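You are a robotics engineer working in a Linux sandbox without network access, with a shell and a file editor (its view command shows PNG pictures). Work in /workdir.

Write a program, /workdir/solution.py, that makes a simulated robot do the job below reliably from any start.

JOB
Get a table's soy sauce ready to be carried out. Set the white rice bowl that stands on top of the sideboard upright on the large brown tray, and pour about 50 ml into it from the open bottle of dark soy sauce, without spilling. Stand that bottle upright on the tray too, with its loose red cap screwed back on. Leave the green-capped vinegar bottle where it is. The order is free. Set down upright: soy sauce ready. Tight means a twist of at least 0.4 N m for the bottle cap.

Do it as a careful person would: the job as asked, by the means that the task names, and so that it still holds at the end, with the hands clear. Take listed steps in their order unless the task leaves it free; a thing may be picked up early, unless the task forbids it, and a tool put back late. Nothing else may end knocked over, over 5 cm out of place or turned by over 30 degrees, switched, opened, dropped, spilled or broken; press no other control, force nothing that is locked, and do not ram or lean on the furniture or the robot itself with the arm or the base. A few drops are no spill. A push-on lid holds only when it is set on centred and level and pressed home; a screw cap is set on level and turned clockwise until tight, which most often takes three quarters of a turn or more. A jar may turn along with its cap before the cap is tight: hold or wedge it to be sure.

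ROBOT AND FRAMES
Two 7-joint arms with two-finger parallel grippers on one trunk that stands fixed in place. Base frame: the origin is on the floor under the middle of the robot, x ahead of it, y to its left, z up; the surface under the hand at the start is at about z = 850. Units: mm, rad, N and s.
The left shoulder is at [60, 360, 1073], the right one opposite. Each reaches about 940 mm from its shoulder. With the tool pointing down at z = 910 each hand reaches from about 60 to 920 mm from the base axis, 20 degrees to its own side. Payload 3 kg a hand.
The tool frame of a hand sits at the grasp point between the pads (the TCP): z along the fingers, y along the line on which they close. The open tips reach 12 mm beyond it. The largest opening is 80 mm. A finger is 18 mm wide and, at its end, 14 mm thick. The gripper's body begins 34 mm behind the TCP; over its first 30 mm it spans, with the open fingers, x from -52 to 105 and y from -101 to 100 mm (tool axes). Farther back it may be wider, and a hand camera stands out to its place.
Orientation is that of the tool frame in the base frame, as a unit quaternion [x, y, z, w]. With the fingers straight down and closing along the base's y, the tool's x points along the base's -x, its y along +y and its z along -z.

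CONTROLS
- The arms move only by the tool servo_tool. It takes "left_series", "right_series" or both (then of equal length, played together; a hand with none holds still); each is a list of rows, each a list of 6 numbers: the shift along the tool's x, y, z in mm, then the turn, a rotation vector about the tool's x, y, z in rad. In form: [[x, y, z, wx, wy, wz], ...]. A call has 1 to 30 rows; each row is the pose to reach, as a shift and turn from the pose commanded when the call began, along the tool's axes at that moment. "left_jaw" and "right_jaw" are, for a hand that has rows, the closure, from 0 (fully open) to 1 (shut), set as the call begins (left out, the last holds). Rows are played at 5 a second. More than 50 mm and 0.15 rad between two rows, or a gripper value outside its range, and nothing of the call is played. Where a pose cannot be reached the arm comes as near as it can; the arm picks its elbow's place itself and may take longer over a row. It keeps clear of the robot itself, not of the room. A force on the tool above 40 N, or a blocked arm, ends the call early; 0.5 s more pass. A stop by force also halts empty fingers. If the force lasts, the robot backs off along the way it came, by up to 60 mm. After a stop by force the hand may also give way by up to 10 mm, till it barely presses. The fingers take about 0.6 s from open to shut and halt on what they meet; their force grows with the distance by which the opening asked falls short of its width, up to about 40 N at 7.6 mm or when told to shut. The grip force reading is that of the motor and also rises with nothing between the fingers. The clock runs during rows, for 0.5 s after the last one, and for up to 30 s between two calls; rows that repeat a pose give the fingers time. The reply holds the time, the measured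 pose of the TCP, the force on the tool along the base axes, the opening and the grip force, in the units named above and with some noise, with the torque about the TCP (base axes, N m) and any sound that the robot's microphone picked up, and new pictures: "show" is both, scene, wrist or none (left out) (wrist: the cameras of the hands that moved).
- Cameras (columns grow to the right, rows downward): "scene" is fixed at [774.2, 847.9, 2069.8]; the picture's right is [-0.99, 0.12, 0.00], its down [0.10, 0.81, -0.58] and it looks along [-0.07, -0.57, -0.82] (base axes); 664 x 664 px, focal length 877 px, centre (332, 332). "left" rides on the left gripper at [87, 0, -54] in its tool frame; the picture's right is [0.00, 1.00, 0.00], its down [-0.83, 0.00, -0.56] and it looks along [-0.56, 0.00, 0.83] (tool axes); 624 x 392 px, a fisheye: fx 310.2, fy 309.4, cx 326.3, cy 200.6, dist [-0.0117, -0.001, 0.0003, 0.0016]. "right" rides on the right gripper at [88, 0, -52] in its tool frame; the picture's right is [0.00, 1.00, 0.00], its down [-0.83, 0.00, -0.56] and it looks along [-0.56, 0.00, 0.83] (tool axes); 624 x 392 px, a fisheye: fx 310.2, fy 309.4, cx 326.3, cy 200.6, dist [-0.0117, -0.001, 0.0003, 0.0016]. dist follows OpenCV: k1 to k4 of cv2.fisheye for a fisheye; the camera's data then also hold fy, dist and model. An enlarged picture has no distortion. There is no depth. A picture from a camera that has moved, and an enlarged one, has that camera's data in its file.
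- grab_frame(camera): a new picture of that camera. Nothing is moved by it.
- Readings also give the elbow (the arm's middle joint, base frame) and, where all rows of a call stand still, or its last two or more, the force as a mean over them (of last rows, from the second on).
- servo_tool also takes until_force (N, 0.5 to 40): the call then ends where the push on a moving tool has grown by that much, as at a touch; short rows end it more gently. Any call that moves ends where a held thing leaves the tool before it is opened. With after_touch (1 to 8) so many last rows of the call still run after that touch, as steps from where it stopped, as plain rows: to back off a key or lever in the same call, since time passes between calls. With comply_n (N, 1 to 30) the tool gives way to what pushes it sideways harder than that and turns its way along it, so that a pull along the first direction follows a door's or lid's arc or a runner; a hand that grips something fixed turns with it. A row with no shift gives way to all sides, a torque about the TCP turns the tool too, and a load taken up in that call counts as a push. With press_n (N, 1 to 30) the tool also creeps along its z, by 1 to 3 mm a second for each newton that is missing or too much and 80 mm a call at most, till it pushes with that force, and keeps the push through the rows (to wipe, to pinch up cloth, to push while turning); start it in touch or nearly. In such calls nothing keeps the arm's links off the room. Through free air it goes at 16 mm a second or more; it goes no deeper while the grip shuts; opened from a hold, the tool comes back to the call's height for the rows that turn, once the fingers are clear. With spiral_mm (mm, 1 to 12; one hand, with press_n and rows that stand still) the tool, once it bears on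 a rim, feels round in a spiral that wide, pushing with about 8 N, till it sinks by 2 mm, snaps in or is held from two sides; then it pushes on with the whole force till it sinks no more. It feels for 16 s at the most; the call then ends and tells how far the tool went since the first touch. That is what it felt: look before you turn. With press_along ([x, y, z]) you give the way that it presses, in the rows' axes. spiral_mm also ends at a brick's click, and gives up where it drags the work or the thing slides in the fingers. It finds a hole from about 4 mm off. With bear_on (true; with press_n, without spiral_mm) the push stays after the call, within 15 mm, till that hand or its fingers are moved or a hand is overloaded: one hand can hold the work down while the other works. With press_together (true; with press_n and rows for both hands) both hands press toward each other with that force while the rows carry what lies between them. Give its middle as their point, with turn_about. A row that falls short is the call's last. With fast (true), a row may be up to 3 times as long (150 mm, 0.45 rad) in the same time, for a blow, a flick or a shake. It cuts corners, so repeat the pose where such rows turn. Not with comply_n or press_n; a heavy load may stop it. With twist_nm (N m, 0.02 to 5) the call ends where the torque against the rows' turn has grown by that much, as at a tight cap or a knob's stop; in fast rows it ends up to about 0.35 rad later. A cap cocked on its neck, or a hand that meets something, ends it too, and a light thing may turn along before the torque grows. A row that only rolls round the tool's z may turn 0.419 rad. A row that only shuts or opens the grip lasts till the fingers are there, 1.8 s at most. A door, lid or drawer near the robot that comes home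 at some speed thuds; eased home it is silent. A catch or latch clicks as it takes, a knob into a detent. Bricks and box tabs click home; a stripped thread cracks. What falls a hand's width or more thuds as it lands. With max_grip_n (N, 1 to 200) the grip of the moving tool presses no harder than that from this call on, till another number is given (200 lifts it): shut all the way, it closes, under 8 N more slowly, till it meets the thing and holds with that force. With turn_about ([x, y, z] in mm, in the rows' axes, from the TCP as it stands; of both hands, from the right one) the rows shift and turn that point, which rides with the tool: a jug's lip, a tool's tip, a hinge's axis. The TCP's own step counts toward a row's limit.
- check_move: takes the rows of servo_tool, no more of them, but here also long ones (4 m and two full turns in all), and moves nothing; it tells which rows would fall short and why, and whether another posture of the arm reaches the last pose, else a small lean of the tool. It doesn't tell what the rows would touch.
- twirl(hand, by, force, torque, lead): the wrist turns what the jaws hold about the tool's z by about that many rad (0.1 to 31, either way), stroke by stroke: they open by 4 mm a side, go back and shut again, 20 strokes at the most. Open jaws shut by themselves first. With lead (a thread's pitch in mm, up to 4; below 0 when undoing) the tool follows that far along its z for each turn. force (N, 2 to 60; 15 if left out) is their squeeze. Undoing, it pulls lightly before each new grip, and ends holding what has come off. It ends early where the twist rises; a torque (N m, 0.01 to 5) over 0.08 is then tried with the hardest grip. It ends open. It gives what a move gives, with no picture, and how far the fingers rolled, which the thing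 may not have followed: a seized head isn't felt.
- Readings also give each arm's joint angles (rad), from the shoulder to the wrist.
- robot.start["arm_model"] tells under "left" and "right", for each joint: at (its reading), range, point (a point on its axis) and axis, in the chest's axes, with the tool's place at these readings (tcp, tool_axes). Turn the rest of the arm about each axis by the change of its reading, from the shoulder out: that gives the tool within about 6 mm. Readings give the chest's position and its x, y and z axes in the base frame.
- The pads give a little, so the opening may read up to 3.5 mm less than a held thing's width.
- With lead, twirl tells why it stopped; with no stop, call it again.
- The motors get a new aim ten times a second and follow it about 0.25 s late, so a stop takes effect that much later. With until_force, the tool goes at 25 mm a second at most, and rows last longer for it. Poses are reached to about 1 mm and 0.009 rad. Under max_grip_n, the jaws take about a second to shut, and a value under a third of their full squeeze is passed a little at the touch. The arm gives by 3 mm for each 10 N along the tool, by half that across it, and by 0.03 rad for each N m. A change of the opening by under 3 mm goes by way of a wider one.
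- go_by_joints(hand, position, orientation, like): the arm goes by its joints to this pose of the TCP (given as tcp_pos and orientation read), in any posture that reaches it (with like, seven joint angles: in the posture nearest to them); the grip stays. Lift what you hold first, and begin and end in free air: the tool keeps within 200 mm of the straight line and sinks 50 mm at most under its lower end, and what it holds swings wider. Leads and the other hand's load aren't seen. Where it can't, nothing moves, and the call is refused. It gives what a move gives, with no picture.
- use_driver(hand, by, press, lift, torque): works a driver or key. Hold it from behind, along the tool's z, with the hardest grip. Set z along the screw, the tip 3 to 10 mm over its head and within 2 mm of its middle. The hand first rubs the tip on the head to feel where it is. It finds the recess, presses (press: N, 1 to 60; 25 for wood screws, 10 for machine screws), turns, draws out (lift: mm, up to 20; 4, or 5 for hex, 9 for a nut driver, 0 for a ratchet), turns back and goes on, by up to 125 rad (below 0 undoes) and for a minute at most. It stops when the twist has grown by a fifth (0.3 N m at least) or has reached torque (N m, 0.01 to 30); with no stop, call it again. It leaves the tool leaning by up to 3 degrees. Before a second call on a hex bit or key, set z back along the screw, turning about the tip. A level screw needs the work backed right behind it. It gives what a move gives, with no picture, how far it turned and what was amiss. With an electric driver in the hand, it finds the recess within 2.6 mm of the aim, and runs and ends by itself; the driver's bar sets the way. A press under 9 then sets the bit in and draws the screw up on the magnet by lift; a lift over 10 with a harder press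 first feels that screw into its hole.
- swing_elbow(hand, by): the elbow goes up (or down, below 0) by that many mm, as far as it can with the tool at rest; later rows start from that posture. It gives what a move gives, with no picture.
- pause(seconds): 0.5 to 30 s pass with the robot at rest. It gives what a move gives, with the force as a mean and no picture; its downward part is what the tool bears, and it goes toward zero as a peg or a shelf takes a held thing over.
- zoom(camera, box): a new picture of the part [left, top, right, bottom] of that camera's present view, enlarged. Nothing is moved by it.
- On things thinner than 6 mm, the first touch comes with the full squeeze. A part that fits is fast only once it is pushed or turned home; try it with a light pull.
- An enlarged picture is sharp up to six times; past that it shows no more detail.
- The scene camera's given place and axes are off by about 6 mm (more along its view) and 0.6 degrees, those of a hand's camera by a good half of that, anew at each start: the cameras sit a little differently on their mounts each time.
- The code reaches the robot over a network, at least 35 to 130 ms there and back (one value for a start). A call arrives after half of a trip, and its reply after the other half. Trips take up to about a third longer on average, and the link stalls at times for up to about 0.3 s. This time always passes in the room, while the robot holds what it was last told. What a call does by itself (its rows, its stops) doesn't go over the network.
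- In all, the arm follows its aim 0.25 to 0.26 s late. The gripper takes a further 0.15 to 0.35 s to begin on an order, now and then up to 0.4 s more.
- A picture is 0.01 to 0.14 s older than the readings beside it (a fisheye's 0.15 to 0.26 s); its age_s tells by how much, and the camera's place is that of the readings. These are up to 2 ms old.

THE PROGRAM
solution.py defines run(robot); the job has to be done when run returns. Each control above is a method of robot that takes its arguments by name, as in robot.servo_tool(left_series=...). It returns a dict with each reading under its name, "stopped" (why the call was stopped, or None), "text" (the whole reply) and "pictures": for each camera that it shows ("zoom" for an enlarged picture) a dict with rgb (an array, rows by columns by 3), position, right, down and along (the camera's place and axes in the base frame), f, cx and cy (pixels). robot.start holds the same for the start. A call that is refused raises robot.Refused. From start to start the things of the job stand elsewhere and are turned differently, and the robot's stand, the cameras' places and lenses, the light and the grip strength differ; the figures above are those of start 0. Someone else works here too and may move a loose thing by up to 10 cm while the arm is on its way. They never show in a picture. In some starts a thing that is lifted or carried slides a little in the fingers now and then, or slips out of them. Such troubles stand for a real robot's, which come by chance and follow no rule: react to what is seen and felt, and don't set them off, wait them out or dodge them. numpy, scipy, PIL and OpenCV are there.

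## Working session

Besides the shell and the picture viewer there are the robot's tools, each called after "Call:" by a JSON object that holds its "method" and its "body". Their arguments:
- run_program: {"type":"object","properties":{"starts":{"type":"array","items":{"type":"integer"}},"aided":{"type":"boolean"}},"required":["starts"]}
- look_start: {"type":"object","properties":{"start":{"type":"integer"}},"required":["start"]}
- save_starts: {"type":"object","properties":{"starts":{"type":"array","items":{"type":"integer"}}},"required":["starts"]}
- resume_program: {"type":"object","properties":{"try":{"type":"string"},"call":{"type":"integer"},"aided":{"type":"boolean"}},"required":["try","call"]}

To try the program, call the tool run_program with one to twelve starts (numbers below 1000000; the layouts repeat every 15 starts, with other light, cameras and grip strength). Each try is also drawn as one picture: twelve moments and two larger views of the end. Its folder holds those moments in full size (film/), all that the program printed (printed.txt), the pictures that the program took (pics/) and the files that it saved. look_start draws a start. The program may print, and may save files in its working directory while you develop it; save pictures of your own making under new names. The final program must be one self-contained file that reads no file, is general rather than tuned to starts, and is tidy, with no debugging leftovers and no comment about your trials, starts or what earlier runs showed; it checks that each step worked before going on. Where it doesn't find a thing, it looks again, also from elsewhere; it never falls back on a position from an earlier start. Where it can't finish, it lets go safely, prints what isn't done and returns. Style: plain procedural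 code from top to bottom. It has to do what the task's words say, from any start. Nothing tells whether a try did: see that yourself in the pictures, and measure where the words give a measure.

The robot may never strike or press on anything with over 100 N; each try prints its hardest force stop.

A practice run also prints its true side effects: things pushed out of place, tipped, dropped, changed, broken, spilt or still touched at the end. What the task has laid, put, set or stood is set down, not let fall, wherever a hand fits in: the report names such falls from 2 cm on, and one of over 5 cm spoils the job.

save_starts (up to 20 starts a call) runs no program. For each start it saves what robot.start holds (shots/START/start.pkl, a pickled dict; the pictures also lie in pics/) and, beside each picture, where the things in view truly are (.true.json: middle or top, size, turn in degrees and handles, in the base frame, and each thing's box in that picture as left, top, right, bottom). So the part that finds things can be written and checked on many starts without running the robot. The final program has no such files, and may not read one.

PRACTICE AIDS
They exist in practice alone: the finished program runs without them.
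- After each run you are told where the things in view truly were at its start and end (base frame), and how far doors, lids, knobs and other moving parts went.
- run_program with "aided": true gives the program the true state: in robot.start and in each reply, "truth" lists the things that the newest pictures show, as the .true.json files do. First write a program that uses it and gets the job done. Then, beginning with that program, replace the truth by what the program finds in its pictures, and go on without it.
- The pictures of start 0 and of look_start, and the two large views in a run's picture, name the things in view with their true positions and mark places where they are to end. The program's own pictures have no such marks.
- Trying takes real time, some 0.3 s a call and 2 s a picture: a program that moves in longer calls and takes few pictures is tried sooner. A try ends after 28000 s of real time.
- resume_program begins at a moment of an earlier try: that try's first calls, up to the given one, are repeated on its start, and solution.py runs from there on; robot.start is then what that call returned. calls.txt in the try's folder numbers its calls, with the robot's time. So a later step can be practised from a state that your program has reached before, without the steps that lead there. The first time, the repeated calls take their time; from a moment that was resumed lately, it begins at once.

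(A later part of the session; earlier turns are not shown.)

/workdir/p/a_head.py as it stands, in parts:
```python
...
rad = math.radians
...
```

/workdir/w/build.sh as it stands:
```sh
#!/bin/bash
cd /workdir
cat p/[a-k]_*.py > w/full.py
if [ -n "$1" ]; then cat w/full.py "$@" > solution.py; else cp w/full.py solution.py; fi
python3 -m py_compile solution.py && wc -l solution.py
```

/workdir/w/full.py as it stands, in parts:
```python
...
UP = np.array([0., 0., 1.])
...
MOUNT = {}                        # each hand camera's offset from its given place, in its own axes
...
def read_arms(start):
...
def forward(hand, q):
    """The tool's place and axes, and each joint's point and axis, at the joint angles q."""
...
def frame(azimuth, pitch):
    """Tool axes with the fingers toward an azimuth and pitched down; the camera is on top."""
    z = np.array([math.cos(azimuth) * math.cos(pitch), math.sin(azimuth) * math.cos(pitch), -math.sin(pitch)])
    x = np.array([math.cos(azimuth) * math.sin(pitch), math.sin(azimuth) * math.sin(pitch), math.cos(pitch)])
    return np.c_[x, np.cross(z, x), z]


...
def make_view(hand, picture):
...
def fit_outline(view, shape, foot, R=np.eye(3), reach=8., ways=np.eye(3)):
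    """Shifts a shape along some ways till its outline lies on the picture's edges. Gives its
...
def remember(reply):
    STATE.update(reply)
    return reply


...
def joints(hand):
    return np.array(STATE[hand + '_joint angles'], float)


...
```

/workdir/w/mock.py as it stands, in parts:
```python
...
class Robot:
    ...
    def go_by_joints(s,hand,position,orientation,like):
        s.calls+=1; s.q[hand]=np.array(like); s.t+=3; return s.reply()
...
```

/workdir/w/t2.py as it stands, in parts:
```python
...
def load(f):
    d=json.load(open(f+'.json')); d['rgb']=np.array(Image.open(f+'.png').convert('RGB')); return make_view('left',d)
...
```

```bash
cd /workdir && cut -c1-260 runs/019_start32/printed.txt | grep -v "pour tilt" | tail -70; ls runs/019_start32 runs/019_start32/film
```

```text
[43 t72 r154] locate left bowl [688.1 399.7 853.2] share 1.00 err [-0.9  3.7] tilt 0
[46 t76 r163] locate left bowl [691.6 398.1 852.9] share 1.00 err [2.6 2.1] tilt 0
[46 t76 r163] mount left [-3.7 -1.6 -2.2] [688.  395.3 854. ] err [-1.  -0.7] tilt 0
[46 t76 r164] take left bottle az -80
[52 t84 r178] locate left bottle [551.4  18.4 847.7] share 1.00 err [-0.6 -1.6] tilt 0
[55 t86 r186] locate left bottle [551.5  18.4 849.6] share 1.00 err [-0.5 -1.6] tilt 0
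[57 t91 r193] took left bottle w 49.2 F [1.1, 0.3, -1.0]
[59 t92 r198] seat left bottle share 0.97 shift [-0.2  0.5 -0.6] foot [551.7  18.1 873.8] est tilt 0.0 err [-0.3 -0.9] tilt 0 w 49.0
[63 t106 r233] seat left bottle share 1.00 shift [0.5 0.2 0.9] foot [688.6 515.9 941.5] est tilt 54.2 err [-0.4 52.9] tilt 54 w 49.0
The bowl holds about 52 ml.
[87 t166 r888] seat left bottle share 0.98 shift [ 0.   0.1 -0.2] foot [557.9 -80.4 941.7] est tilt 0.4 err [-0.1 -1.4] tilt 0 w 49.0
[89 t168 r903]   stopped: stopped in row 25 (left hand): the force on the tool changed by as much as was asked; the commanded pose now l
[89 t173 r903] felt True foot [559.1 -80.1 850.2] F [-0.1, 0.1, 0.0]
[93 t176 r913] locate left bottle [559.3 -80.9 849.5] share 1.00 err [-0.7 -1.9] tilt 0
[96 t183 r923] == put_cap_on
[100 t187 r935] locate right bottle [562.  -76.  850.8] share 1.00 err [2. 3.] tilt 0
[103 t193 r949] locate right bottle [557.2 -77.2 850.8] share 1.00 err [-2.8  1.8] tilt 0
[106 t196 r961] locate right bottle [559.5 -75.5 851. ] share 1.00 err [-0.5  3.5] tilt 0
[106 t196 r961] mount right [ 0.1 -2.9 -1. ] [560.  -78.3 850. ] err [0.  0.7] tilt 0
[106 t196 r961] take right cap az 175
[112 t205 r980] locate right cap [ 778.2 -109.8  848. ] share 0.97 err [0.2 0.2] tilt 0
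[115 t207 r989] locate right cap [ 777.8 -109.5  849.9] share 1.00 err [-0.2  0.5] tilt 0
[116 t207 r992]   stopped: stopped in row 3 (right hand): the arm was blocked (forearm on something outside); the commanded pose is now t
Trying again: the right hand was stopped: stopped in row 3 (right hand): the arm was blocked (forearm on something outside); the commanded pose is now the measured one.
[133 t232 r1044] table [] edges (np.float64(496.0), np.float64(994.0)) tray [714. 376.] 79 err [ 2. -5.] tilt 0 | bowl [687. 394.] err [-2. -2.] tilt; bottle [557. -81.] err [-3. -2.] tilt; cap [ 776. -111.] err [-2. -1.] tilt; vinegar [ 859. -232.] err [ 1. -
[133 t232 r1044] == put_cap_on
[133 t232 r1044] take right cap az 190
[138 t243 r1067] locate right cap [ 778.3 -109.9  848. ] share 0.94 err [0.3 0.1] tilt 0
[141 t245 r1076] locate right cap [ 777.8 -109.5  849.6] share 0.96 err [-0.2  0.5] tilt 0
[142 t245 r1079]   stopped: stopped in row 4 (right hand): the arm was blocked (forearm on something outside); the commanded pose is now t
Trying again: the right hand was stopped: stopped in row 4 (right hand): the arm was blocked (forearm on something outside); the commanded pose is now the measured one.
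[159 t273 r1131] table [] edges (np.float64(496.0), np.float64(996.0)) tray [718. 376.] 78 err [ 6. -5.] tilt 0 | bowl [687. 394.] err [-2. -2.] tilt; bottle [557. -81.] err [-3. -2.] tilt; cap [ 776. -111.] err [-2. -1.] tilt; vinegar [ 856. -232.] err [-2. -
[159 t273 r1131] == put_cap_on
[159 t273 r1131] take right cap az 190
[164 t283 r1149] locate right cap [ 778.4 -109.9  848. ] share 0.96 err [0.4 0.1] tilt 0
[167 t286 r1156] locate right cap [ 777.7 -109.6  849.6] share 0.92 err [-0.3  0.4] tilt 0
[168 t286 r1159]   stopped: stopped in row 4 (right hand): the arm was blocked (forearm on something outside); the commanded pose is now t
Trying again: the right hand was stopped: stopped in row 4 (right hand): the arm was blocked (forearm on something outside); the commanded pose is now the measured one.
[186 t313 r1214] table [] edges (np.float64(496.0), np.float64(994.0)) tray [718. 376.] 77 err [ 6. -5.] tilt 0 | bowl [684. 394.] err [-5. -2.] tilt; bottle [557. -81.] err [-3. -2.] tilt; cap [ 776. -111.] err [-2. -1.] tilt; vinegar [ 856. -232.] err [-2. -
[186 t313 r1214] == put_cap_on
[186 t313 r1214] take right cap az 190
[191 t323 r1235] locate right cap [ 778.5 -109.9  847.8] share 0.94 err [0.5 0.1] tilt 0
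[194 t326 r1244] locate right cap [ 777.7 -109.5  849.7] share 0.99 err [-0.3  0.5] tilt 0
[195 t326 r1246]   stopped: stopped in row 3 (right hand): the arm was blocked (forearm on something outside); the commanded pose is now t
Trying again: the right hand was stopped: stopped in row 3 (right hand): the arm was blocked (forearm on something outside); the commanded pose is now the measured one.
[213 t354 r1295] table ['tray'] edges (np.float64(496.0), np.float64(994.0)) tray [718. 380.] 79 err [ 6. -1.] tilt 0 | bowl [687. 397.] err [-2.  1.] tilt; bottle [557. -78.] err [-3.  1.] tilt; cap [ 776. -111.] err [-2. -1.] tilt; vinegar [ 856. -232.] err 
, hand, *place)
    ~~~~~~~~^^^^^^^^^^^^^^^^^^^^^
  File "solution.py", line 571, in overlook
    fly(robot, hand, target, posture(hand, target))
    ~~~^^^^^^^^^^^^^^^^^^^^^^^^^^^^^^^^^^^^^^^^^^^^
  File "solution.py", line 552, in fly
    q0, q1 = follow(hand, [start, up], joints(hand)), follow(hand, [goal, over], q)
                                                      ~~~~~~^^^^^^^^^^^^^^^^^^^^^^^
  File "solution.py", line 450, in follow
    q = inverse(hand, target, q, 0.08)
  File "solution.py", line 97, in inverse
    q = np.clip(q, low, high)
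    return _wrapfunc(a, 'clip', a_min, a_max, out=out, **kwargs)
    return _wrapit(obj, method, *args, **kwds)
    result = getattr(arr, method)(*args, **kwds)
    return um.clip(a, min, max, out=out, **kwargs)
           ~~~~~~~^^^^^^^^^^^^^^^^^^^^^^^^^^^^^^^^
TypeError: '>=' not supported between instances of 'NoneType' and 'float'

[216 t361 r1306] end {'right camera', 'left camera', 'poured'}
runs/019_start32:
calls.txt
film
film.png
pics
printed.txt
saved.pkl
solution.py

runs/019_start32/film:
00_0s.png
01_18s.png
02_46s.png
03_65s.png
04_90s.png
05_112s.png
06_142s.png
07_168s.png
08_215s.png
09_253s.png
10_321s.png
11_361s.png
```

```bash
cd /workdir && for s in 42 39 36 37; do echo "== $s"; cut -c1-200 runs/019_start$s/printed.txt | sed -n '/put_cap_on/,/tighten_cap/p' | grep -v stopped; done
```

```text
== 42
[99 t195 r939] == put_cap_on
[103 t199 r955] locate right bottle [559.4 -73.6 849. ] share 0.96 err [0.4 3.4] tilt 0
[106 t206 r971] locate right bottle [556.6 -77.7 850.1] share 0.98 err [-2.4 -0.7] tilt 0
[109 t210 r986] locate right bottle [556.5 -74.6 849.4] share 0.98 err [-2.5  2.4] tilt 0
[109 t210 r986] mount right [-2.  -1.6 -1.7] [559.3 -76.5 850. ] err [0.3 0.5] tilt 0
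[109 t210 r986] take right cap az 145
[115 t219 r1004] locate right cap [ 719.6 -111.4  847.8] share 0.99 err [-0.4  0.6] tilt 0
[118 t221 r1013] locate right cap [ 719.  -111.6  849.6] share 0.98 err [-1.   0.4] tilt 0
[122 t228 r1021] took right cap w 28.1 F [0.0, 0.8, 0.5]
[128 t239 r1052] locate right bottle [559.  -76.3 850.1] share 0.96 err [0.  0.7] tilt 0
[130 t239 r1060] seat right cap share 0.61 shift [-0.   0.   0.9] foot [ 560.2  -77.2 1009.4] est tilt 0.3 err [ 1.2 -1.2] tilt 0 w 28.2
[134 t246 r1075] felt True foot [560.5 -74.8 985. ] F [-0.1, 0.4, 0.2]
[136 t249 r1081] felt True foot [558.9 -76.4 985.3] F [0.2, 0.9, 0.6]
[139 t254 r1091] felt True foot [559.1 -76.5 985.2] F [0.4, 0.1, 0.4]
[143 t260 r1105] felt True foot [559.9 -74.6 985.4] F [-0.8, -0.4, 0.5]
[145 t263 r1112] felt True foot [558.5 -77.3 985.3] F [-0.1, 0.0, 0.4]
[147 t267 r1119] felt True foot [558.7 -76.7 985.2] F [0.3, 0.2, 0.7]
[150 t268 r1129] locate right bottle [559.3 -76.4 850. ] share 0.96 err [0.3 0.6] tilt 0
[152 t268 r1135] seat right cap share 0.84 shift [-0.   0.   0.3] foot [ 559.3  -76.5 1012. ] est tilt 0.1 err [ 0.3 -0.5] tilt 0 w 28.2
[156 t275 r1151] felt True foot [559.8 -75.9 984.8] F [0.6, 0.0, 0.7]
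[158 t278 r1158] felt True foot [558.2 -77.5 985.2] F [-0.1, -0.2, -0.5]
[162 t284 r1170] felt True foot [560.4 -75.3 985.1] F [-0.3, 0.4, -0.9]
[166 t290 r1183] felt True foot [557.5 -76.8 984.8] F [-0.8, -0.4, -1.3]
[170 t296 r1195] felt True foot [560.2 -76.8 984.9] F [-0.7, -0.1, 0.8]
[174 t302 r1209] felt True foot [560.5 -74.5 985. ] F [0.2, 0.4, 0.5]
[177 t304 r1219] locate right bottle [559.4 -76.3 849.8] share 0.96 err [0.4 0.7] tilt 0
[179 t304 r1225] seat right cap share 0.76 shift [-0.  -0.   0.1] foot [ 557.5  -75.9 1013. ] est tilt 0.3 err [ 0.5 -0.9] tilt 0 w 28.3
[183 t311 r1237] felt True foot [558.4 -76.6 984.7] F [0.3, 0.4, 0.1]
[187 t317 r1249] felt True foot [560.3 -76.6 984.7] F [0.8, 0.5, -0.3]
[190 t322 r1260] felt True foot [558.5 -74.  985. ] F [-0.6, 0.6, 0.5]
[192 t327 r1273] felt True foot [559.5 -77.8 975.3] F [-0.4, 0.6, 0.2]
[196 t330 r1284] locate right bottle [559.  -75.9 850.2] share 0.98 err [0.  1.1] tilt 0
[198 t334 r1289] == tighten_cap
== 39
[121 t226 r994] == put_cap_on
[125 t230 r1006] locate right bottle [ 558.9 -134.8  846.2] share 1.00 err [ 0.9 -1.8] tilt 0
[128 t237 r1024] locate right bottle [ 561.6 -133.1  846.8] share 1.00 err [ 3.6 -0.1] tilt 0
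[131 t240 r1035] locate right bottle [ 560.5 -134.3  845.9] share 1.00 err [ 2.5 -1.3] tilt 0
[131 t240 r1035] mount right [ 0.5  3.6 -2.1] [ 559.6 -132.9  850. ] err [1.6 0.1] tilt 0
[131 t240 r1036] take right cap az 190
[137 t248 r1051] locate right cap [795.6 -60.4 848.2] share 0.98 err [ 1.6 -0.4] tilt 0
[140 t251 r1064] locate right cap [794.7 -60.4 849.7] share 0.97 err [ 0.7 -0.4] tilt 0
[144 t257 r1072] took right cap w 28.5 F [-0.4, -0.3, 0.0]
[149 t272 r1105] felt True foot [ 708.8 -150.   849.9] F [-0.8, 0.9, 0.3]
[153 t275 r1116] locate right cap [ 709.3 -149.2  850. ] share 0.93 err [ 0.3 -0.2] tilt 0
[156 t282 r1126] == put_cap_on
[156 t282 r1126] take right cap az 145
[161 t288 r1138] locate right cap [ 709.5 -150.4  847.9] share 0.99 err [ 0.5 -1.4] tilt 0
[164 t290 r1147] locate right cap [ 709.5 -149.6  850.1] share 0.97 err [ 0.5 -0.6] tilt 0
[166 t294 r1152] took right cap w 28.6 F [-0.5, 0.2, 0.2]
[171 t304 r1178] locate right bottle [ 559.5 -133.   850.1] share 1.00 err [ 1.5 -0. ] tilt 0
[173 t304 r1184] seat right cap share 0.47 shift [-0.   0.   0.7] foot [ 560.5 -131.5 1010.8] est tilt 0.2 err [-0.5  0.5] tilt 0 w 28.6
[177 t311 r1197] felt True foot [ 560.  -132.6  982.2] F [0.8, 0.0, 0.6]
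[181 t318 r1210] felt True foot [ 559.8 -132.4  982.2] F [0.1, 0.5, 1.0]
[183 t322 r1217] felt True foot [ 559.7 -133.6  982. ] F [1.1, 0.3, 0.5]
[186 t327 r1226] felt True foot [ 559.3 -132.8  982. ] F [-0.1, -0.4, 0.2]
[190 t333 r1241] felt True foot [ 558.4 -132.6  981.9] F [0.6, -0.6, -0.8]
[194 t340 r1252] felt True foot [ 560.6 -134.2  982.3] F [0.5, 0.4, 0.3]
[197 t341 r1260] locate right bottle [ 559.4 -132.7  849.9] share 1.00 err [1.4 0.3] tilt 0
[199 t341 r1265] seat right cap share 0.42 shift [ 0.  -0.   0.3] foot [ 559.7 -133.3 1012.4] est tilt 0.1 err [-0.3  0.7] tilt 0 w 28.6
[202 t347 r1275] felt True foot [ 559.7 -130.9  981.8] F [0.1, 0.6, -0.1]
[204 t351 r1283] felt True foot [ 558.3 -133.5  981.9] F [0.5, 0.1, 1.2]
[206 t356 r1291] felt True foot [ 560.7 -132.6  981.6] F [-0.5, 0.2, 0.6]
[208 t363 r1303] felt True foot [ 558.9 -132.   972.3] F [0.0, -0.2, 0.1]
[212 t366 r1313] locate right bottle [ 560.3 -132.8  850.5] share 0.97 err [ 1.3 -0.8] tilt 0
[214 t369 r1318] == tighten_cap
== 36
[100 t189 r910] == put_cap_on
[105 t196 r927] locate right bottle [541.1 -48.8 847.9] share 1.00 err [3.1 2.2] tilt 0
[108 t201 r942] locate right bottle [536.5 -49.3 848. ] share 1.00 err [-1.5  1.7] tilt 0
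[111 t205 r954] locate right bottle [538.9 -47.9 847.9] share 1.00 err [0.9 3.1] tilt 0
[111 t205 r954] mount right [ 0.5 -1.1 -3.3] [539.  -50.7 850. ] err [1.  0.3] tilt 0
[111 t205 r954] take right cap az 160
[117 t213 r973] locate right cap [ 638.4 -159.6  847.7] share 1.00 err [0.4 0.4] tilt 0
[120 t215 r982] locate right cap [ 638.8 -159.4  849.2] share 0.98 err [0.8 0.6] tilt 0
[124 t221 r991] took right cap w 28.6 F [0.1, 0.6, 0.1]
[129 t230 r1018] locate right bottle [539.  -50.4 849.9] share 1.00 err [1.  0.6] tilt 0
[131 t230 r1025] seat right cap share 0.45 shift [ 0.   0.  -0.5] foot [ 538.4  -50.9 1011.8] est tilt 0.4 err [-0.6  1.1] tilt 0 w 28.6
[135 t237 r1037] felt True foot [538.9 -50.2 983.3] F [-0.9, 0.3, 1.4]
[137 t241 r1045] felt True foot [538.1 -49.  983.5] F [0.6, 0.0, -0.1]
[141 t250 r1063] felt True foot [539.3 -50.4 974. ] F [-0.3, -0.1, 0.6]
[145 t252 r1076] locate right bottle [540.7 -50.9 850.3] share 0.99 err [0.7 0.1] tilt 0
[147 t256 r1081] == tighten_cap
== 37
[98 t181 r919] == put_cap_on
[102 t184 r932] locate right bottle [540.8 -58.8 850. ] share 1.00 err [ 2.8 -0.8] tilt 0
[105 t190 r947] locate right bottle [538.1 -56.5 850. ] share 1.00 err [0.1 1.5] tilt 0
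[108 t194 r957] locate right bottle [540.1 -57.5 850.2] share 1.00 err [2.1 0.5] tilt 0
[108 t194 r957] mount right [ 1.8 -1.  -0.6] [538.7 -58.7 850. ] err [ 0.7 -0.7] tilt 0
[108 t194 r957] take right cap az 160
[114 t202 r978] locate right cap [ 671.2 -129.5  847.9] share 0.99 err [ 1.2 -0.5] tilt 0
[117 t204 r989] locate right cap [ 670.3 -129.6  848.9] share 0.99 err [ 0.3 -0.6] tilt 0
[121 t211 r999] took right cap w 28.7 F [-0.5, 1.3, 0.1]
[126 t220 r1026] locate right bottle [538.4 -58.9 849.7] share 1.00 err [ 0.4 -0.9] tilt 0
[128 t220 r1032] seat right cap share 0.74 shift [-0.  -0.   0.7] foot [ 538.   -59.7 1010.9] est tilt 0.3 err [0.  0.3] tilt 0 w 28.7
[132 t228 r1044] felt True foot [538.7 -58.7 982. ] F [0.6, -0.1, -0.4]
[136 t237 r1059] felt True foot [537.5 -59.1 972.7] F [-0.4, 0.4, -0.1]
[140 t239 r1070] locate right bottle [538.4 -59.2 850.5] share 0.99 err [ 0.4 -1.2] tilt 0
[142 t243 r1075] == tighten_cap
```

```bash
cd /workdir && ls runs | tr '\n' ' '; echo; cat w/f5.py; ls runs/019_start39/pics | tail -40 | tr '\n' ' '; sed -n 168,178p runs/019_start39/calls.txt | cut -c1-200
```

```text
002_start2 003_start8 004_start2 005_start2 006_start2 007_start2 008_start17 008_start2 009_start2 012_start0 012_start1 012_start2 012_start3 012_start4 012_start5 012_start6 012_start7 013_start10 013_start11 013_start12 013_start13 013_start14 013_start8 013_start9 014_start10 014_start7 015_start4 015_start7 016_start1 016_start11 016_start20 016_start23 016_start3 016_start9 017_start11 018_start11 019_start30 019_start32 019_start33 019_start34 019_start36 019_start37 019_start39 019_start40 019_start41 019_start42 019_start43 019_start44 
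import pickle,sys,glob
exec(open('w/full.py').read())
np.set_printoptions(precision=1,suppress=True,linewidth=200)
for f in sorted(glob.glob('runs/016_*/saved.pkl')):
    S=pickle.load(open(f,'rb'))
    for i,e in enumerate(S):
        if e.get('kind')=='fit' and e['shape']=='cap' and e['R'] is not None:
            v=e['view']; v['rgb']=v['rgb'].astype(np.float32); p,R=e['pose']
            foot=p+R@[0,0,16.]
            out=[fit_outline(v,'cap rim',foot+d*UP,ways=UP[None]) for d in (0,4,-4)]
            print(f[14:-10],i,[(round(float((o[0]-foot)[2]),2),round(float(o[1]),2)) for o in out],np.subtract(e['truth']['cap']['centre'],foot+8*UP))
233_zoom.json 233_zoom.png 247_right.json 247_right.png 248_zoom.json 248_zoom.png 254_left.json 254_left.png 255_zoom.json 255_zoom.png 257_left.json 257_left.png 258_zoom.json 258_zoom.png 264_right.json 264_right.png 265_zoom.json 265_zoom.png 315_left.json 315_left.png 316_zoom.json 316_zoom.png 318_left.json 318_left.png 319_zoom.json 319_zoom.png 326_left.json 326_left.png 332_left.json 332_left.png 333_zoom.json 333_zoom.png 338_left.json 338_left.png 340_left.json 340_left.png 344_right.json 344_right.png 346_right.json 346_right.png 168 297.3 s servo_tool
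169 303.9 s servo_tool
170 303.9 s grab_frame
171 304.2 s zoom
172 304.3 s grab_frame
173 304.4 s zoom
174 305.7 s servo_tool
175 306.9 s servo_tool
176 308.0 s servo_tool
177 311.2 s servo_tool
178 312.3 s servo_tool
```

```bash
cd /workdir && cat > w/s1.py <<'EOF'
import pickle,sys,glob,re,json
from PIL import Image
exec(open('w/full.py').read())
np.set_printoptions(precision=1,suppress=True,linewidth=200,floatmode='fixed')
def vec(s): return np.array([float(x) for x in s.replace(',',' ').split()])
OUT=[]
for d in sorted(glob.glob('runs/019_*')):
    S=pickle.load(open(d+'/saved.pkl','rb'))
    L=open(d+'/printed.txt').read().split('\n')
    cur=None
    for line in L:
        m=re.match(r'\[(\d+) .*locate right bottle \[([^\]]*)\]',line)
        if m: nb=int(m[1]); B=vec(m[2])
        m=re.match(r'\[(\d+) .*seat right cap share (\S+) shift \[([^\]]*)\] foot \[([^\]]*)\]',line)
        if m:
            n=int(m[1]); e=[e for e in S if e.get('kind')=='fit' and e['n']==nb][-1]
            j=json.load(open(d+'/pics/%03d_zoom.json'%n)); j['rgb']=np.array(Image.open(d+'/pics/%03d_zoom.png'%n).convert('RGB'))
            MOUNT['right']=e['mount']; v=make_view('right',j); p,R=e['pose']
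            cur=dict(d=d,n=n,view=v,pose=(p,R),bottle=e['foot'],foot=vec(m[4]),share=float(m[2]),hops=[],bview=e['view']); OUT.append(cur)
        m=re.match(r'\[(\d+) .*felt True foot \[([^\]]*)\]',line)
        if m and cur is not None and vec(m[2])[2]>960: cur['hops'].append(vec(m[2]))
pickle.dump(OUT,open('w/seats.pkl','wb'))
for c in OUT:
    p,R=c['pose']; v=c['view']; f=c['foot']
    a=fit_outline(v,'cap rim',f,ways=np.array([R[:,1],UP]))
    b=fit_outline(v,'cap rim',f)
    print(c['d'][-2:],c['n'],'grip',R.T@(f-p),'share',c['share'],'| yz',R.T@(a[0]-f),'%.2f'%a[1],'| xyz',R.T@(b[0]-f),'%.2f'%b[1])
    print('      ',' '.join('%s%s%.1f'%((R.T@(h-c['bottle']))[:2],'*' if h[2]<979 else '',h[2]-900) for h in c['hops']))
EOF
python3 w/s1.py
```

```text
Traceback (most recent call last):
  File "/workdir/w/s1.py", line 17, in <module>
    j=json.load(open(d+'/pics/%03d_zoom.json'%n)); j['rgb']=np.array(Image.open(d+'/pics/%03d_zoom.png'%n).convert('RGB'))
                ~~~~^^^^^^^^^^^^^^^^^^^^^^^^^^^^
FileNotFoundError: [Errno 2] No such file or directory: 'runs/019_start30/pics/151_zoom.json'
```

```bash
cd /workdir && for d in runs/019_*; do echo $d $(ls $d/pics | wc -l) $(ls $d/pics | head -1); done; ls runs/019_start30/pics | tr '\n' ' '; grep "seat right" runs/019_*/printed.txt | cut -c1-170
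```

```text
runs/019_start30 172 000_left.json
runs/019_start32 172 000_left.json
runs/019_start33 192 000_left.json
runs/019_start34 244 000_left.json
runs/019_start36 160 000_left.json
runs/019_start37 160 000_left.json
runs/019_start39 194 000_left.json
runs/019_start40 162 000_left.json
runs/019_start41 180 000_left.json
runs/019_start42 176 000_left.json
runs/019_start43 160 000_left.json
runs/019_start44 160 000_left.json
000_left.json 000_left.png 000_right.json 000_right.png 000_scene.json 000_scene.png 006_left.json 006_left.png 008_left.json 008_left.png 013_right.json 013_right.png 015_right.json 015_right.png 022_left.json 022_left.png 023_zoom.json 023_zoom.png 026_left.json 026_left.png 036_left.json 036_left.png 042_left.json 042_left.png 050_left.json 050_left.png 051_zoom.json 051_zoom.png 054_left.json 054_left.png 055_zoom.json 055_zoom.png 057_left.json 057_left.png 058_zoom.json 058_zoom.png 065_left.json 065_left.png 066_zoom.json 066_zoom.png 068_left.json 068_left.png 069_zoom.json 069_zoom.png 077_left.json 077_left.png 082_left.json 082_left.png 084_left.json 084_left.png 085_left.json 085_left.png 087_left.json 087_left.png 088_left.json 088_left.png 089_left.json 089_left.png 091_left.json 091_left.png 092_left.json 092_left.png 093_left.json 093_left.png 095_left.json 095_left.png 096_left.json 096_left.png 097_left.json 097_left.png 099_left.json 099_left.png 100_left.json 100_left.png 101_left.json 101_left.png 102_left.json 102_left.png 104_left.json 104_left.png 105_left.json 105_left.png 107_left.json 107_left.png 108_left.json 108_left.png 109_left.json 109_left.png 113_left.json 113_left.png 119_left.json 119_left.png 120_zoom.json 120_zoom.png 127_right.json 127_right.png 128_zoom.json 128_zoom.png 131_right.json 131_right.png 132_zoom.json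 132_zoom.png 134_right.json 134_right.png 135_zoom.json 135_zoom.png 141_right.json 141_right.png 142_zoom.json 142_zoom.png 144_right.json 144_right.png 145_zoom.json 145_zoom.png 158_right.json 158_right.png 159_zoom.json 159_zoom.png 167_right.json 167_right.png 168_zoom.json 168_zoom.png 170_right.json 170_right.png 171_zoom.json 171_zoom.png 180_right.json 180_right.png 181_zoom.json 181_zoom.png 182_right.json 182_right.png 183_zoom.json 183_zoom.png 191_right.json 191_right.png 192_zoom.json 192_zoom.png 198_left.json 198_left.png 199_zoom.json 199_zoom.png 201_left.json 201_left.png 202_zoom.json 202_zoom.png 208_right.json 208_right.png 209_zoom.json 209_zoom.png 258_left.json 258_left.png 259_zoom.json 259_zoom.png 261_left.json 261_left.png 262_zoom.json 262_zoom.png 270_left.json 270_left.png 275_left.json 275_left.png 276_zoom.json 276_zoom.png 282_left.json 282_left.png 284_left.json 284_left.png 288_right.json 288_right.png 290_right.json 290_right.png runs/019_start30/printed.txt:[151 t249 r1087] seat right cap share 1.00 shift [0.  0.  0.1] foot [ 603.9 -119.8 1011.9] est tilt 0.4 err [-0.1  0.2] tilt 1 w 28.5
runs/019_start33/printed.txt:[187 t324 r1236] seat right cap share 0.82 shift [ 0.  -0.   1.1] foot [ 605.3 -157.5 1011.1] est tilt 0.2 err [0.3 0.5] tilt 0 w 28.4
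runs/019_start34/printed.txt:[261 t408 r1500] seat right cap share 0.42 shift [ 0.   0.  -0.6] foot [ 612.8  -31.1 1013. ] est tilt 0.2 err [-0.2 -0.1] tilt 0 w 28.3
runs/019_start36/printed.txt:[131 t230 r1025] seat right cap share 0.45 shift [ 0.   0.  -0.5] foot [ 538.4  -50.9 1011.8] est tilt 0.4 err [-0.6  1.1] tilt 0 w 28.6
runs/019_start37/printed.txt:[128 t220 r1032] seat right cap share 0.74 shift [-0.  -0.   0.7] foot [ 538.   -59.7 1010.9] est tilt 0.3 err [0.  0.3] tilt 0 w 28.7
runs/019_start39/printed.txt:[173 t304 r1184] seat right cap share 0.47 shift [-0.   0.   0.7] foot [ 560.5 -131.5 1010.8] est tilt 0.2 err [-0.5  0.5] tilt 0 w 28.6
runs/019_start39/printed.txt:[199 t341 r1265] seat right cap share 0.42 shift [ 0.  -0.   0.3] foot [ 559.7 -133.3 1012.4] est tilt 0.1 err [-0.3  0.7] tilt 0 w 28.6
runs/019_start40/printed.txt:[128 t227 r1069] seat right cap share 1.00 shift [-0.  -0.   0.1] foot [ 511.6  -84.3 1012.2] est tilt 0.2 err [-0.4 -0.3] tilt 0 w 28.9
runs/019_start41/printed.txt:[160 t282 r1169] seat right cap share 0.82 shift [ 0.   0.  -0.5] foot [ 560.9  -80.8 1012.1] est tilt 0.3 err [-0.1 -0.8] tilt 0 w 29.0
runs/019_start42/printed.txt:[130 t239 r1060] seat right cap share 0.61 shift [-0.   0.   0.9] foot [ 560.2  -77.2 1009.4] est tilt 0.3 err [ 1.2 -1.2] tilt 0 w 28.2
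runs/019_start42/printed.txt:[152 t268 r1135] seat right cap share 0.84 shift [-0.   0.   0.3] foot [ 559.3  -76.5 1012. ] est tilt 0.1 err [ 0.3 -0.5] tilt 0 w 28.2
runs/019_start42/printed.txt:[179 t304 r1225] seat right cap share 0.76 shift [-0.  -0.   0.1] foot [ 557.5  -75.9 1013. ] est tilt 0.3 err [ 0.5 -0.9] tilt 0 w 28.3
runs/019_start43/printed.txt:[128 t235 r1031] seat right cap share 0.47 shift [-0.   0.   0.1] foot [ 560.4  -30.9 1012. ] est tilt 0.3 err [0.4 0.1] tilt 0 w 28.3
runs/019_start44/printed.txt:[125 t219 r1036] seat right cap share 1.00 shift [-0.  -0.   0.2] foot [ 556.8  -81.7 1013.8] est tilt 0.4 err [-0.2  0.3] tilt 1 w 28.5
```

```bash
cd /workdir && python3 - <<'EOF'
s=open('w/s1.py').read()
s=s.replace("    cur=None\n","    cur=None\n    import os\n    Z=sorted(int(f[:3]) for f in os.listdir(d+'/pics') if f.endswith('zoom.png'))\n    Z=[z for z in Z if z-2 in Z and os.path.exists(d+'/pics/%03d_right.png'%(z-1))]\n    if d.endswith('34'): print(Z); Z=Z[2:]\n")
s=s.replace("j=json.load(open(d+'/pics/%03d_zoom.json'%n))","n=Z.pop(0); j=json.load(open(d+'/pics/%03d_zoom.json'%n))")
open('w/s1.py','w').write(s)
EOF
python3 w/s1.py
```

```text
[206, 253, 298]Traceback (most recent call last):
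  File "/workdir/w/s1.py", line 21, in <module>
    n=Z.pop(0); j=json.load(open(d+'/pics/%03d_zoom.json'%n)); j['rgb']=np.array(Image.open(d+'/pics/%03d_zoom.png'%n).convert('RGB'))
IndexError: pop from empty list
```

```bash
cd /workdir && sed -i 's/Z=\[z for z in Z if z-2 in Z and/Z=[z for z in Z if z-2 in Z and z-4 not in Z and/' w/s1.py && for s in 30 33 42; do ls runs/019_start$s/pics | grep png | tail -32 | tr '\n' ' '; echo; done; grep -n "" runs/019_start30/calls.txt | sed -n 140,156p
```

```text
142_zoom.png 144_right.png 145_zoom.png 158_right.png 159_zoom.png 167_right.png 168_zoom.png 170_right.png 171_zoom.png 180_right.png 181_zoom.png 182_right.png 183_zoom.png 191_right.png 192_zoom.png 198_left.png 199_zoom.png 201_left.png 202_zoom.png 208_right.png 209_zoom.png 258_left.png 259_zoom.png 261_left.png 262_zoom.png 270_left.png 275_left.png 276_zoom.png 282_left.png 284_left.png 288_right.png 290_right.png 
182_zoom.png 184_right.png 185_zoom.png 197_right.png 198_zoom.png 206_right.png 207_zoom.png 209_right.png 210_zoom.png 218_right.png 219_zoom.png 220_right.png 221_zoom.png 229_right.png 230_zoom.png 236_left.png 237_zoom.png 239_left.png 240_zoom.png 248_right.png 249_zoom.png 294_left.png 295_zoom.png 297_left.png 298_zoom.png 305_left.png 310_left.png 311_zoom.png 316_left.png 318_left.png 323_right.png 325_right.png 
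145_zoom.png 155_right.png 156_zoom.png 157_right.png 158_zoom.png 179_right.png 180_zoom.png 181_right.png 183_zoom.png 209_right.png 210_zoom.png 211_right.png 212_zoom.png 229_right.png 230_zoom.png 237_left.png 238_zoom.png 240_left.png 241_zoom.png 249_right.png 250_zoom.png 299_left.png 300_zoom.png 302_left.png 303_zoom.png 311_left.png 316_left.png 317_zoom.png 322_left.png 325_left.png 329_right.png 331_right.png 
140:140 237.8 s zoom
141:141 239.8 s servo_tool
142:142 241.0 s servo_tool
143:143 242.1 s servo_tool
144:144 243.8 s servo_tool
145:145 244.9 s servo_tool
146:146 247.1 s servo_tool
147:147 249.2 s servo_tool
148:148 249.3 s grab_frame
149:149 249.4 s zoom
150:150 249.6 s grab_frame
151:151 249.6 s zoom
152:152 250.8 s servo_tool
153:153 252.0 s servo_tool
154:154 253.1 s servo_tool
155:155 258.4 s servo_tool
156:156 259.6 s servo_tool
```

```bash
cd /workdir && python3 - <<'EOF'
import re
s=open('w/s1.py').read()
a=s.index("    Z=[z for z in Z if z-2"); b=s.index("    if d.endswith('34')")
s=s[:a]+"    P={z:np.array(json.load(open(d+'/pics/%03d_zoom.json'%z))['position']) for z in Z}\n    Z=[b for a,b in zip(Z,Z[1:]) if np.linalg.norm(P[a]-P[b])<0.5]\n"+s[b:]
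open('w/s1.py','w').write(s)
EOF
python3 w/s1.py
```

```text
[206, 253, 298]
30 183 grip [ 0.6 -0.0 16.3] share 1.0 | yz [ 0.0 -0.1  0.1] 1.00 | xyz [-0.6 -0.1  0.7] 1.00
       [-0.6 -0.1]*73.6
33 221 grip [-0.1  0.0 17.5] share 0.82 | yz [-0.0 -0.5 -0.0] 1.00 | xyz [ 0.1 -0.5 -0.2] 1.00
       [-0.9  0.2]*72.6
34 298 grip [ 0.5  0.0 15.6] share 0.42 | yz [-0.0 -1.0  0.0] 1.00 | xyz [-1.0 -1.0  1.0] 1.00
       [-0.0  0.5]*74.4
36 159 grip [-1.0 -0.0 15.2] share 0.45 | yz [ 0.0 -1.0 -0.0] 1.00 | xyz [-0.5 -1.0  0.5] 1.00
       [0.5 0.6]83.3 [-0.9  1.0]83.5 [0.8 0.2]*74.0
37 157 grip [-0.7  0.0 18.5] share 0.74 | yz [-0.0 -0.6  0.0] 1.00 | xyz [ 0.6 -0.6 -0.5] 1.00
       [ 0.7 -0.2]82.0 [0.7 1.0]*72.7
39 205 grip [-0.0  0.0 16.3] share 0.47 | yz [-0.0 -1.0  0.1] 1.00 | xyz [ 0.3 -1.0 -0.2] 1.00
       [-0.2 -1.0]82.2 [-0.5 -0.8]82.2 [ 0.7 -0.4]82.0 [-0.2 -0.3]82.0 [-0.6  0.6]81.9 [ 1.5 -1.2]82.3
39 233 grip [ 0.0 -0.0 16.6] share 0.42 | yz [ 0.0 -0.9  0.1] 1.00 | xyz [ 0.2 -0.9 -0.1] 1.00
       [-1.9 -0.6]81.8 [0.3 1.4]81.9 [ 0.0 -1.2]81.6 [-1.0  0.4]*72.3
40 157 grip [-0.7  0.0 16.0] share 1.0 | yz [-0.0 -0.3  0.0] 1.00 | xyz [-0.5 -0.3  0.5] 1.00
       [1.0 0.3]*73.6
41 192 grip [-0.3  0.0 15.7] share 0.82 | yz [ 0.0  0.4 -0.1] 1.00 | xyz [-1.2  0.4  1.1] 1.00
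       [0.4 0.3]*74.0
42 158 grip [-0.4 -0.0 17.1] share 0.61 | yz [ 0.0  0.8 -0.3] 0.97 | xyz [-3.8  0.8  3.6] 0.97
       [-0.4 -2.3]85.0 [ 0.7 -0.4]85.3 [ 0.9 -0.5]85.2 [-0.8 -1.8]85.4 [1.5 0.3]85.3 [ 0.9 -0.1]85.2
42 183 grip [-0.3  0.0 17.4] share 0.84 | yz [ 0.0 -0.4 -0.0] 0.97 | xyz [-3.2 -0.4  3.1] 0.97
       [-0.1 -0.8]84.8 [1.0 1.2]85.2 [-0.5 -1.5]85.1 [0.2 1.6]84.8 [ 0.9 -1.0]84.9 [-1.3 -1.8]85.0
42 212 grip [-0.3  0.0 17.5] share 0.76 | yz [ 0.0 -0.5 -0.1] 0.97 | xyz [-2.8 -0.5  2.7] 0.97
       [0.8 1.2]84.7 [ 1.3 -0.7]84.7 [-1.7  0.4]85.0 [2.2 0.4]*75.3
43 156 grip [-0.5 -0.0 15.8] share 0.47 | yz [ 0.0  0.9 -0.0] 1.00 | xyz [-0.5  0.8  0.4] 1.00
       [ 0.7 -1.4]*73.5
44 153 grip [-0.1 -0.0 16.1] share 1.0 | yz [-0.0 -0.2  0.1] 1.00 | xyz [-0.3 -0.2  0.3] 1.00
       [0.3 0.8]*73.3
```

```bash
cd /workdir && head -3 runs/019_start32/printed.txt | cut -c1-700; cat shots/32/pics/000_scene.true.json 2>/dev/null | python3 -c "
import json,sys
for t in json.load(sys.stdin): print({k:v for k,v in t.items() if k!='box'})" ; ls shots/32 shots/32/pics; cat w/mock.py | head -80
```

```text
[14 t18 r43] table [] edges (np.float64(498.0), np.float64(998.0)) tray [720. 380.] 77 err [ 8. -1.] tilt 0 | bowl [ 548. -152.] err [3. 1.] tilt 0; bottle [553.  21.] err [1. 1.] tilt 0; cap [ 781. -111.] err [ 3. -1.] tilt; vinegar [ 861. -232.] err [ 3. -2.] tilt; tin [880. -81.] err [ 2. -1.] tilt; pot [ 767. -467.] 
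[14 t18 r43] == bring_bowl
[14 t18 r44] take left bowl az 180
shots/32:
pics
start.pkl

shots/32/pics:
000_left.json
000_left.png
000_left.true.json
000_right.json
000_right.png
000_right.true.json
000_scene.json
000_scene.png
000_scene.true.json
"""Kinematic mock: checks planning and flow without the simulator."""
import pickle,sys,time,copy
sys.path.insert(0,'w'); from lay import lay
exec(open('w/full.py').read())
np.set_printoptions(precision=0,suppress=True,linewidth=220)
VERB='-v' in sys.argv
class Robot:
    class Refused(Exception): pass
    def __init__(s,start,T):
        read_arms(start); s.T=T; s.q={h:np.array(start[h+'_joint angles']) for h in HANDS}; s.w={h:80. for h in HANDS}; s.t=0; s.held={}; s.start=dict(start); s.start.update(s.reply()); s.minroom=99; s.turn=0; s.qm=9; s.calls=0
    def reply(s,stopped=None):
        r=dict(t=s.t,stopped=stopped,left_moment=[0,0,-max(0,(getattr(s,'turn',0)-5.7)*2.3)],right_moment=[0,0,max(0,(getattr(s,'turn',0)-5.7)*2.3)],pictures={'left':None})
        for h in HANDS:
            p,R=forward(h,s.q[h])[:2]; r.update({h+'_tcp_pos':p,h+'_orientation':Rotation.from_matrix(R).as_quat(),h+'_joint angles':s.q[h],h+'_width':s.w[h]})
        return r
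    def servo_tool(s,left_series=None,right_series=None,left_jaw=None,right_jaw=None,until_force=None,twist_nm=None,show=None):
        s.calls+=1
        h='left' if left_series else 'right'; rows=np.array(left_series or right_series); jaw=left_jaw if h=='left' else right_jaw
        d=np.diff(np.r_[np.zeros((1,6)),rows],axis=0)
        assert len(rows)<=30 and np.linalg.norm(d[:,:3],axis=1).max()<=50 and np.linalg.norm(d[:,3:],axis=1).max()<=0.15+(0.26 if abs(d[:,:5]).max()<1e-3 else 0),(len(rows),d)
        if jaw is not None:
            s.w[h]=80*(1-jaw); s.held.pop(h,None)
            if jaw==1:
                g=GRIP[h]; s.w[h]=g['width']; s.held[h]=g
        p0,R0=forward(h,s.q[h])[:2]; s.t+=0.5
        for row,dd in zip(rows,d):
            s.t+=0.2; tg=(p0+R0@row[:3],R0@rotation(row[3:])); q=inverse(h,tg,s.q[h],0.01)
            if q is None: print('   UNREACHED',h,tg[0]); continue
            s.q[h]=q; s.qm=min(s.qm,(q-ARM[h]['limits'][0]).min(),(ARM[h]['limits'][1]-q).min())
            if h in CARRYING:
                g=s.held[h]; f=tg[0]+tg[1]@g['foot']; s.T[g['name']]=f
                floor=on_floor(f)[2]
                if g['name']=='cap' and np.linalg.norm((f-s.T['bottle'])[:2])<3: floor=TABLE+SEATED-16
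                if until_force and f[2]<=floor: return s.reply('touch')
            if h=='right' and h in s.held and 'cap on' in DONE:
                s.turn+=dd[5]
                if twist_nm and s.turn>5.8: return s.reply('twist')
        return s.reply()
    def go_by_joints(s,hand,position,orientation,like):
        s.calls+=1; s.q[hand]=np.array(like); s.t+=3; return s.reply()
def trial(T,start):
    R=Robot(start,T); G=globals(); log=[]
    G['wide_view']=lambda robot,hand:None
    def rt(views):
        WORLD.clear(); WORLD.update({k:v for k,v in T.items() if not(k=='cap' and 'cap on' in DONE)})
        for k in BULK:
            if k in WORLD: WORLD[k]=on_floor(WORLD[k])
        return []
    def loc(robot,hand,name):
        WORLD[name]=on_floor(T[name]); return WORLD[name],dict(axes=pose(hand)[1].T)
    G.update(read_table=rt,locate=loc,tray_moved=lambda *a:False,check_bottle=lambda *a:True,check_cap=lambda *a:True,make_view=lambda *a:None)
    vol=[0]
    def rb(robot,view,az):
        tilt=math.degrees(math.acos((pose('left')[1]@GRIP['left']['axes'])[2,2])); vol[0]=max(vol[0],(tilt-83)*6); return vol[0]
    G['read_bowl']=rb
    def tk(robot,hand,grip):
        at=grip_pose(grip,WORLD[grip['name']])
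        log.append('%s %s@%d,%d az%d p%d r%d'%(hand[0].upper(),grip['name'],*WORLD[grip['name']][:2],math.degrees(grip['azimuth']),round(math.degrees(math.atan2(-at[1][2,2],at[1][:,2]@heading(grip['azimuth'])))),room(hand,way_out(grip,at),hand_shape(grip['opening']),grip['name'])))
        return take0(robot,hand,grip)
    G['take']=tk
    out=[]; G['print']=lambda *a:out.append(' '.join(map(str,a)))
    t0=time.time(); run(R); del G['print']
    return log,out,R,time.time()-t0
take0=take
def layout(s):
    o=lay(s); g=lambda n:np.r_[list(o[n].values())[0]['centre'][:2],850.]
    pot=g('electric cooking pot'); t=list(o['canteen tray'].values())[0]
    return dict(edges=(np.array([1.,0]),pot[0]-271,pot[0]+229),tray=(np.array(t['centre'][:2]),rad(t['yaw'])),bowl=g('rice bowl'),cap=g('red cap'),vinegar=g('vinegar bottle'),tin=pot+[107,390,0],pot=pot,bottle=g('soy sauce bottle'))
if __name__=='__main__':
    for s in [int(a) for a in sys.argv[1:] if a.isdigit()]:
        start=pickle.load(open(f'shots/{s%15}/start.pkl','rb')); T=layout(s%15)
        if s>=15:
            rng=np.random.default_rng(s); WORLD.clear(); WORLD.update(T)
            for n in ('bowl','bottle','cap'):
                while 1:
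                    a=rng.uniform(0,7); p=T[n]+rng.uniform(40,100)*heading(a)
                    if gaps(p[None],n)[0]>BULK[n][0]+15 and p[0]>T['edges'][1]+BULK[n][0] and inside_tray(p)<0: break
                T[n]=WORLD[n]=p
        log,out,R,dt=trial(T,start)
        print(s,'ok ' if out[-1]=='Soy sauce ready.' else 'BAD',' | '.join(log),'| end',T['bowl'][:2],T['bottle'][:2],'t%d calls %d cpu%d qm%.2f'%(R.t,R.calls,dt,R.qm),sorted(set(o for o in out if not o.startswith(('Soy','The bowl holds')))),flush=True)Traceback (most recent call last):
  File "<string>", line 3, in <module>
    for t in json.load(sys.stdin): print({k:v for k,v in t.items() if k!='box'})
                                                         ^^^^^^^
AttributeError: 'str' object has no attribute 'items'
```

View /workdir/runs/019_start32/film/10_321s.png

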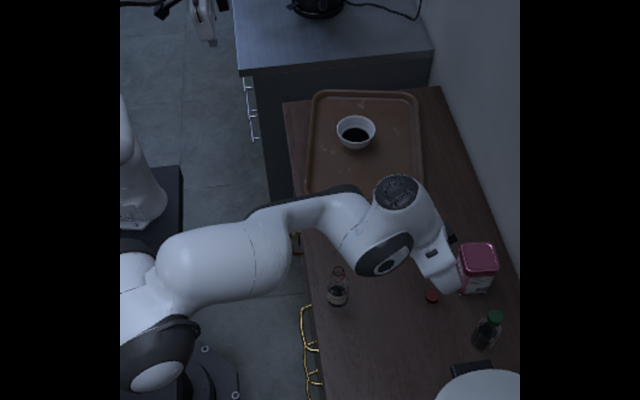

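```bash
cd /workdir && cp -r p p_019 && cat > w/t_block.py <<'EOF'

def run(robot):
    import pickle
    np.set_printoptions(precision=1, suppress=True, linewidth=200)
    remember(robot.start); read_arms(robot.start)
    print(robot.start['text'][:900])
    p, R, pts, ax = forward('right', joints('right'))
    print('model', p, '\n', pts, '\n', np.round(ax, 2).tolist())
    robot.grab_frame(camera='scene')
    robot.zoom(camera='scene', box=[380, 200, 580, 400])
    robot.grab_frame(camera='left')
    r = robot.go_by_joints(hand='left', position=[420, 330, 1030], orientation=Rotation.from_matrix(frame(rad(-75), rad(-20))).as_quat().tolist())
    robot.grab_frame(camera='left')
    robot.zoom(camera='left', box=[200, 80, 440, 320])
EOF
w/build.sh w/t_block.py; sed -n 113,118p runs/019_start32/calls.txt
```

```text
1348 solution.py
113 207.0 s servo_tool
114 207.1 s grab_frame
115 207.3 s zoom
116 209.0 s servo_tool
117 209.8 s servo_tool
118 211.2 s servo_tool
```

Call:
{"method": "resume_program", "body": {"try": "019_start32", "call": 116, "aided": true}}

```text
start 32: the program ran to its end; ended at 211 s after 6 calls; force stops 0; side effects: soy bottle is still touched; picture: runs/020_start32/film.png
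truly, at the start (base frame, mm): rice bowl middle [545.0, -153.0, 879.0], turned -96.0 degrees; tray top [712.0, 381.0, 854.0], turned 78.0 degrees; soy sauce bottle middle [552.0, 20.0, 916.0], turned -44.0 degrees; bottle cap middle [858.0, -230.0, 978.0], turned 90.0 degrees; canteen tray middle [712.0, 381.0, 861.0], turned 78.0 degrees; cooking pot lid middle [771.0, -470.0, 1065.0], turned -90.0 degrees; lid middle [878.0, -80.0, 957.0], turned -95.0 degrees; vinegar bottle middle [858.0, -230.0, 916.0], turned 90.0 degrees; bottle cap middle [778.0, -110.0, 858.0], turned 90.0 degrees; electric cooking pot plug middle [988.0, -310.0, 1020.0], turned -90.0 degrees; tea tin middle [878.0, -80.0, 906.0], turned -95.0 degrees; electric cooking pot heat dial middle [641.0, -470.0, 902.0], turned to 210.0 degrees (shut 210.0, open 0.0); electric cooking pot middle [771.0, -470.0, 945.0], turned -90.0 degrees
truly, at the end (base frame, mm): rice bowl middle [689.0, 396.0, 883.0], turned -99.0 degrees; tray top [712.0, 381.0, 854.0], turned 78.0 degrees; soy sauce bottle middle [561.0, -80.0, 917.0], turned -43.0 degrees; bottle cap middle [778.0, -110.0, 858.0], turned 90.0 degrees; tea tin middle [878.0, -80.0, 906.0], turned -95.0 degrees; lid middle [878.0, -80.0, 957.0], turned -95.0 degrees; vinegar bottle middle [858.0, -230.0, 916.0], turned 90.0 degrees; bottle cap middle [858.0, -230.0, 978.0], turned 90.0 degrees; top left sideboard drawer middle [675.0, -78.0, 667.0], slid to 0.0 (shut 0.0, open 388.0); electric cooking pot cord middle [933.0, -356.0, 883.0]; electric cooking pot plug middle [988.0, -310.0, 1020.0], turned -90.0 degrees; canteen tray middle [712.0, 381.0, 861.0], turned 78.0 degrees; electric cooking pot middle [771.0, -470.0, 945.0],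 turned -90.0 degrees; electric cooking pot heat dial middle [641.0, -470.0, 902.0], turned to 210.0 degrees (shut 210.0, open 0.0); cooking pot lid middle [771.0, -470.0, 1065.0], turned -90.0 degrees
truly, parts that move: electric cooking pot heat dial turns from 210 (shut) to 0 (open) degrees: 210 at the start, 210 to 210 on the way, 210 at the end; top left sideboard drawer slides from 0 (shut) to 388 (open) mm: 0 at the start, 0 to 0 on the way, 0 at the end; top right sideboard drawer slides from 0 (shut) to 388 (open) mm: 0 at the start, 0 to 0 on the way, 0 at the end
t: 207.8
left_tcp_pos: [349.8, 430.1, 1260.0]
left_orientation: [0.001, 0.998, -0.001, 0.06]
left_contact_force: [-0.6, -0.2, -0.1]
left_moment: [-0.01, -0.03, -0.01]
left_width: 79.7
left_grasp_force: 0.2
left_joint angles: [-0.227, -0.871, -0.019, 2.354, 0.016, 1.541, -0.241]
left_elbow: [-123.5, 320.6, 1338.9]
right_tcp_pos: [776.9, -106.2, 900.1]
right_orientation: [0.045, 0.975, -0.003, 0.218]
right_contact_force: [-0.2, -0.7, 0.7]
right_moment: [0.01, 0.01, 0.0]
right_width: 50.0
right_grasp_force: 0.0
right_joint angles: [0.452, 0.7, -0.12, 1.637, -0.257, 0.419, 0.681]
right_elbow: [304.3, -252.0, 1260.4]
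right joints allow a turn about the tool's z of: [2.094, -4.712]
the right forearm leant on something, up to 47 N
chest position: [-0.1, 0.0, 1072.9]
chest axes: [[1.0, 0.0, 0.0002], [0.0, 1.0, 0.0], [-0.0002, 0.0, 1.0]]
hardest press of base, trunk or arm so far: 46 N
stops so f
model [ 776.9 -105.4  899.5] 
 [[  59.9 -360.  1072.9]
 [  59.9 -360.  1072.9]
 [ 243.  -271.1 1314.6]
 [ 303.7 -252.6 1261.8]
 [ 622.4 -149.5 1056.9]
 [ 622.4 -149.5 1056.9]
 [ 734.4 -102.9  990. ]] 
 [[-0.0, 0.0, 1.0], [-0.44, 0.9, -0.0], [0.58, 0.28, 0.76], [-0.35, 0.93, -0.08], [0.7, 0.2, -0.69], [-0.5, 0.83, -0.26], [0.43, -0.03, -0.9]]
```

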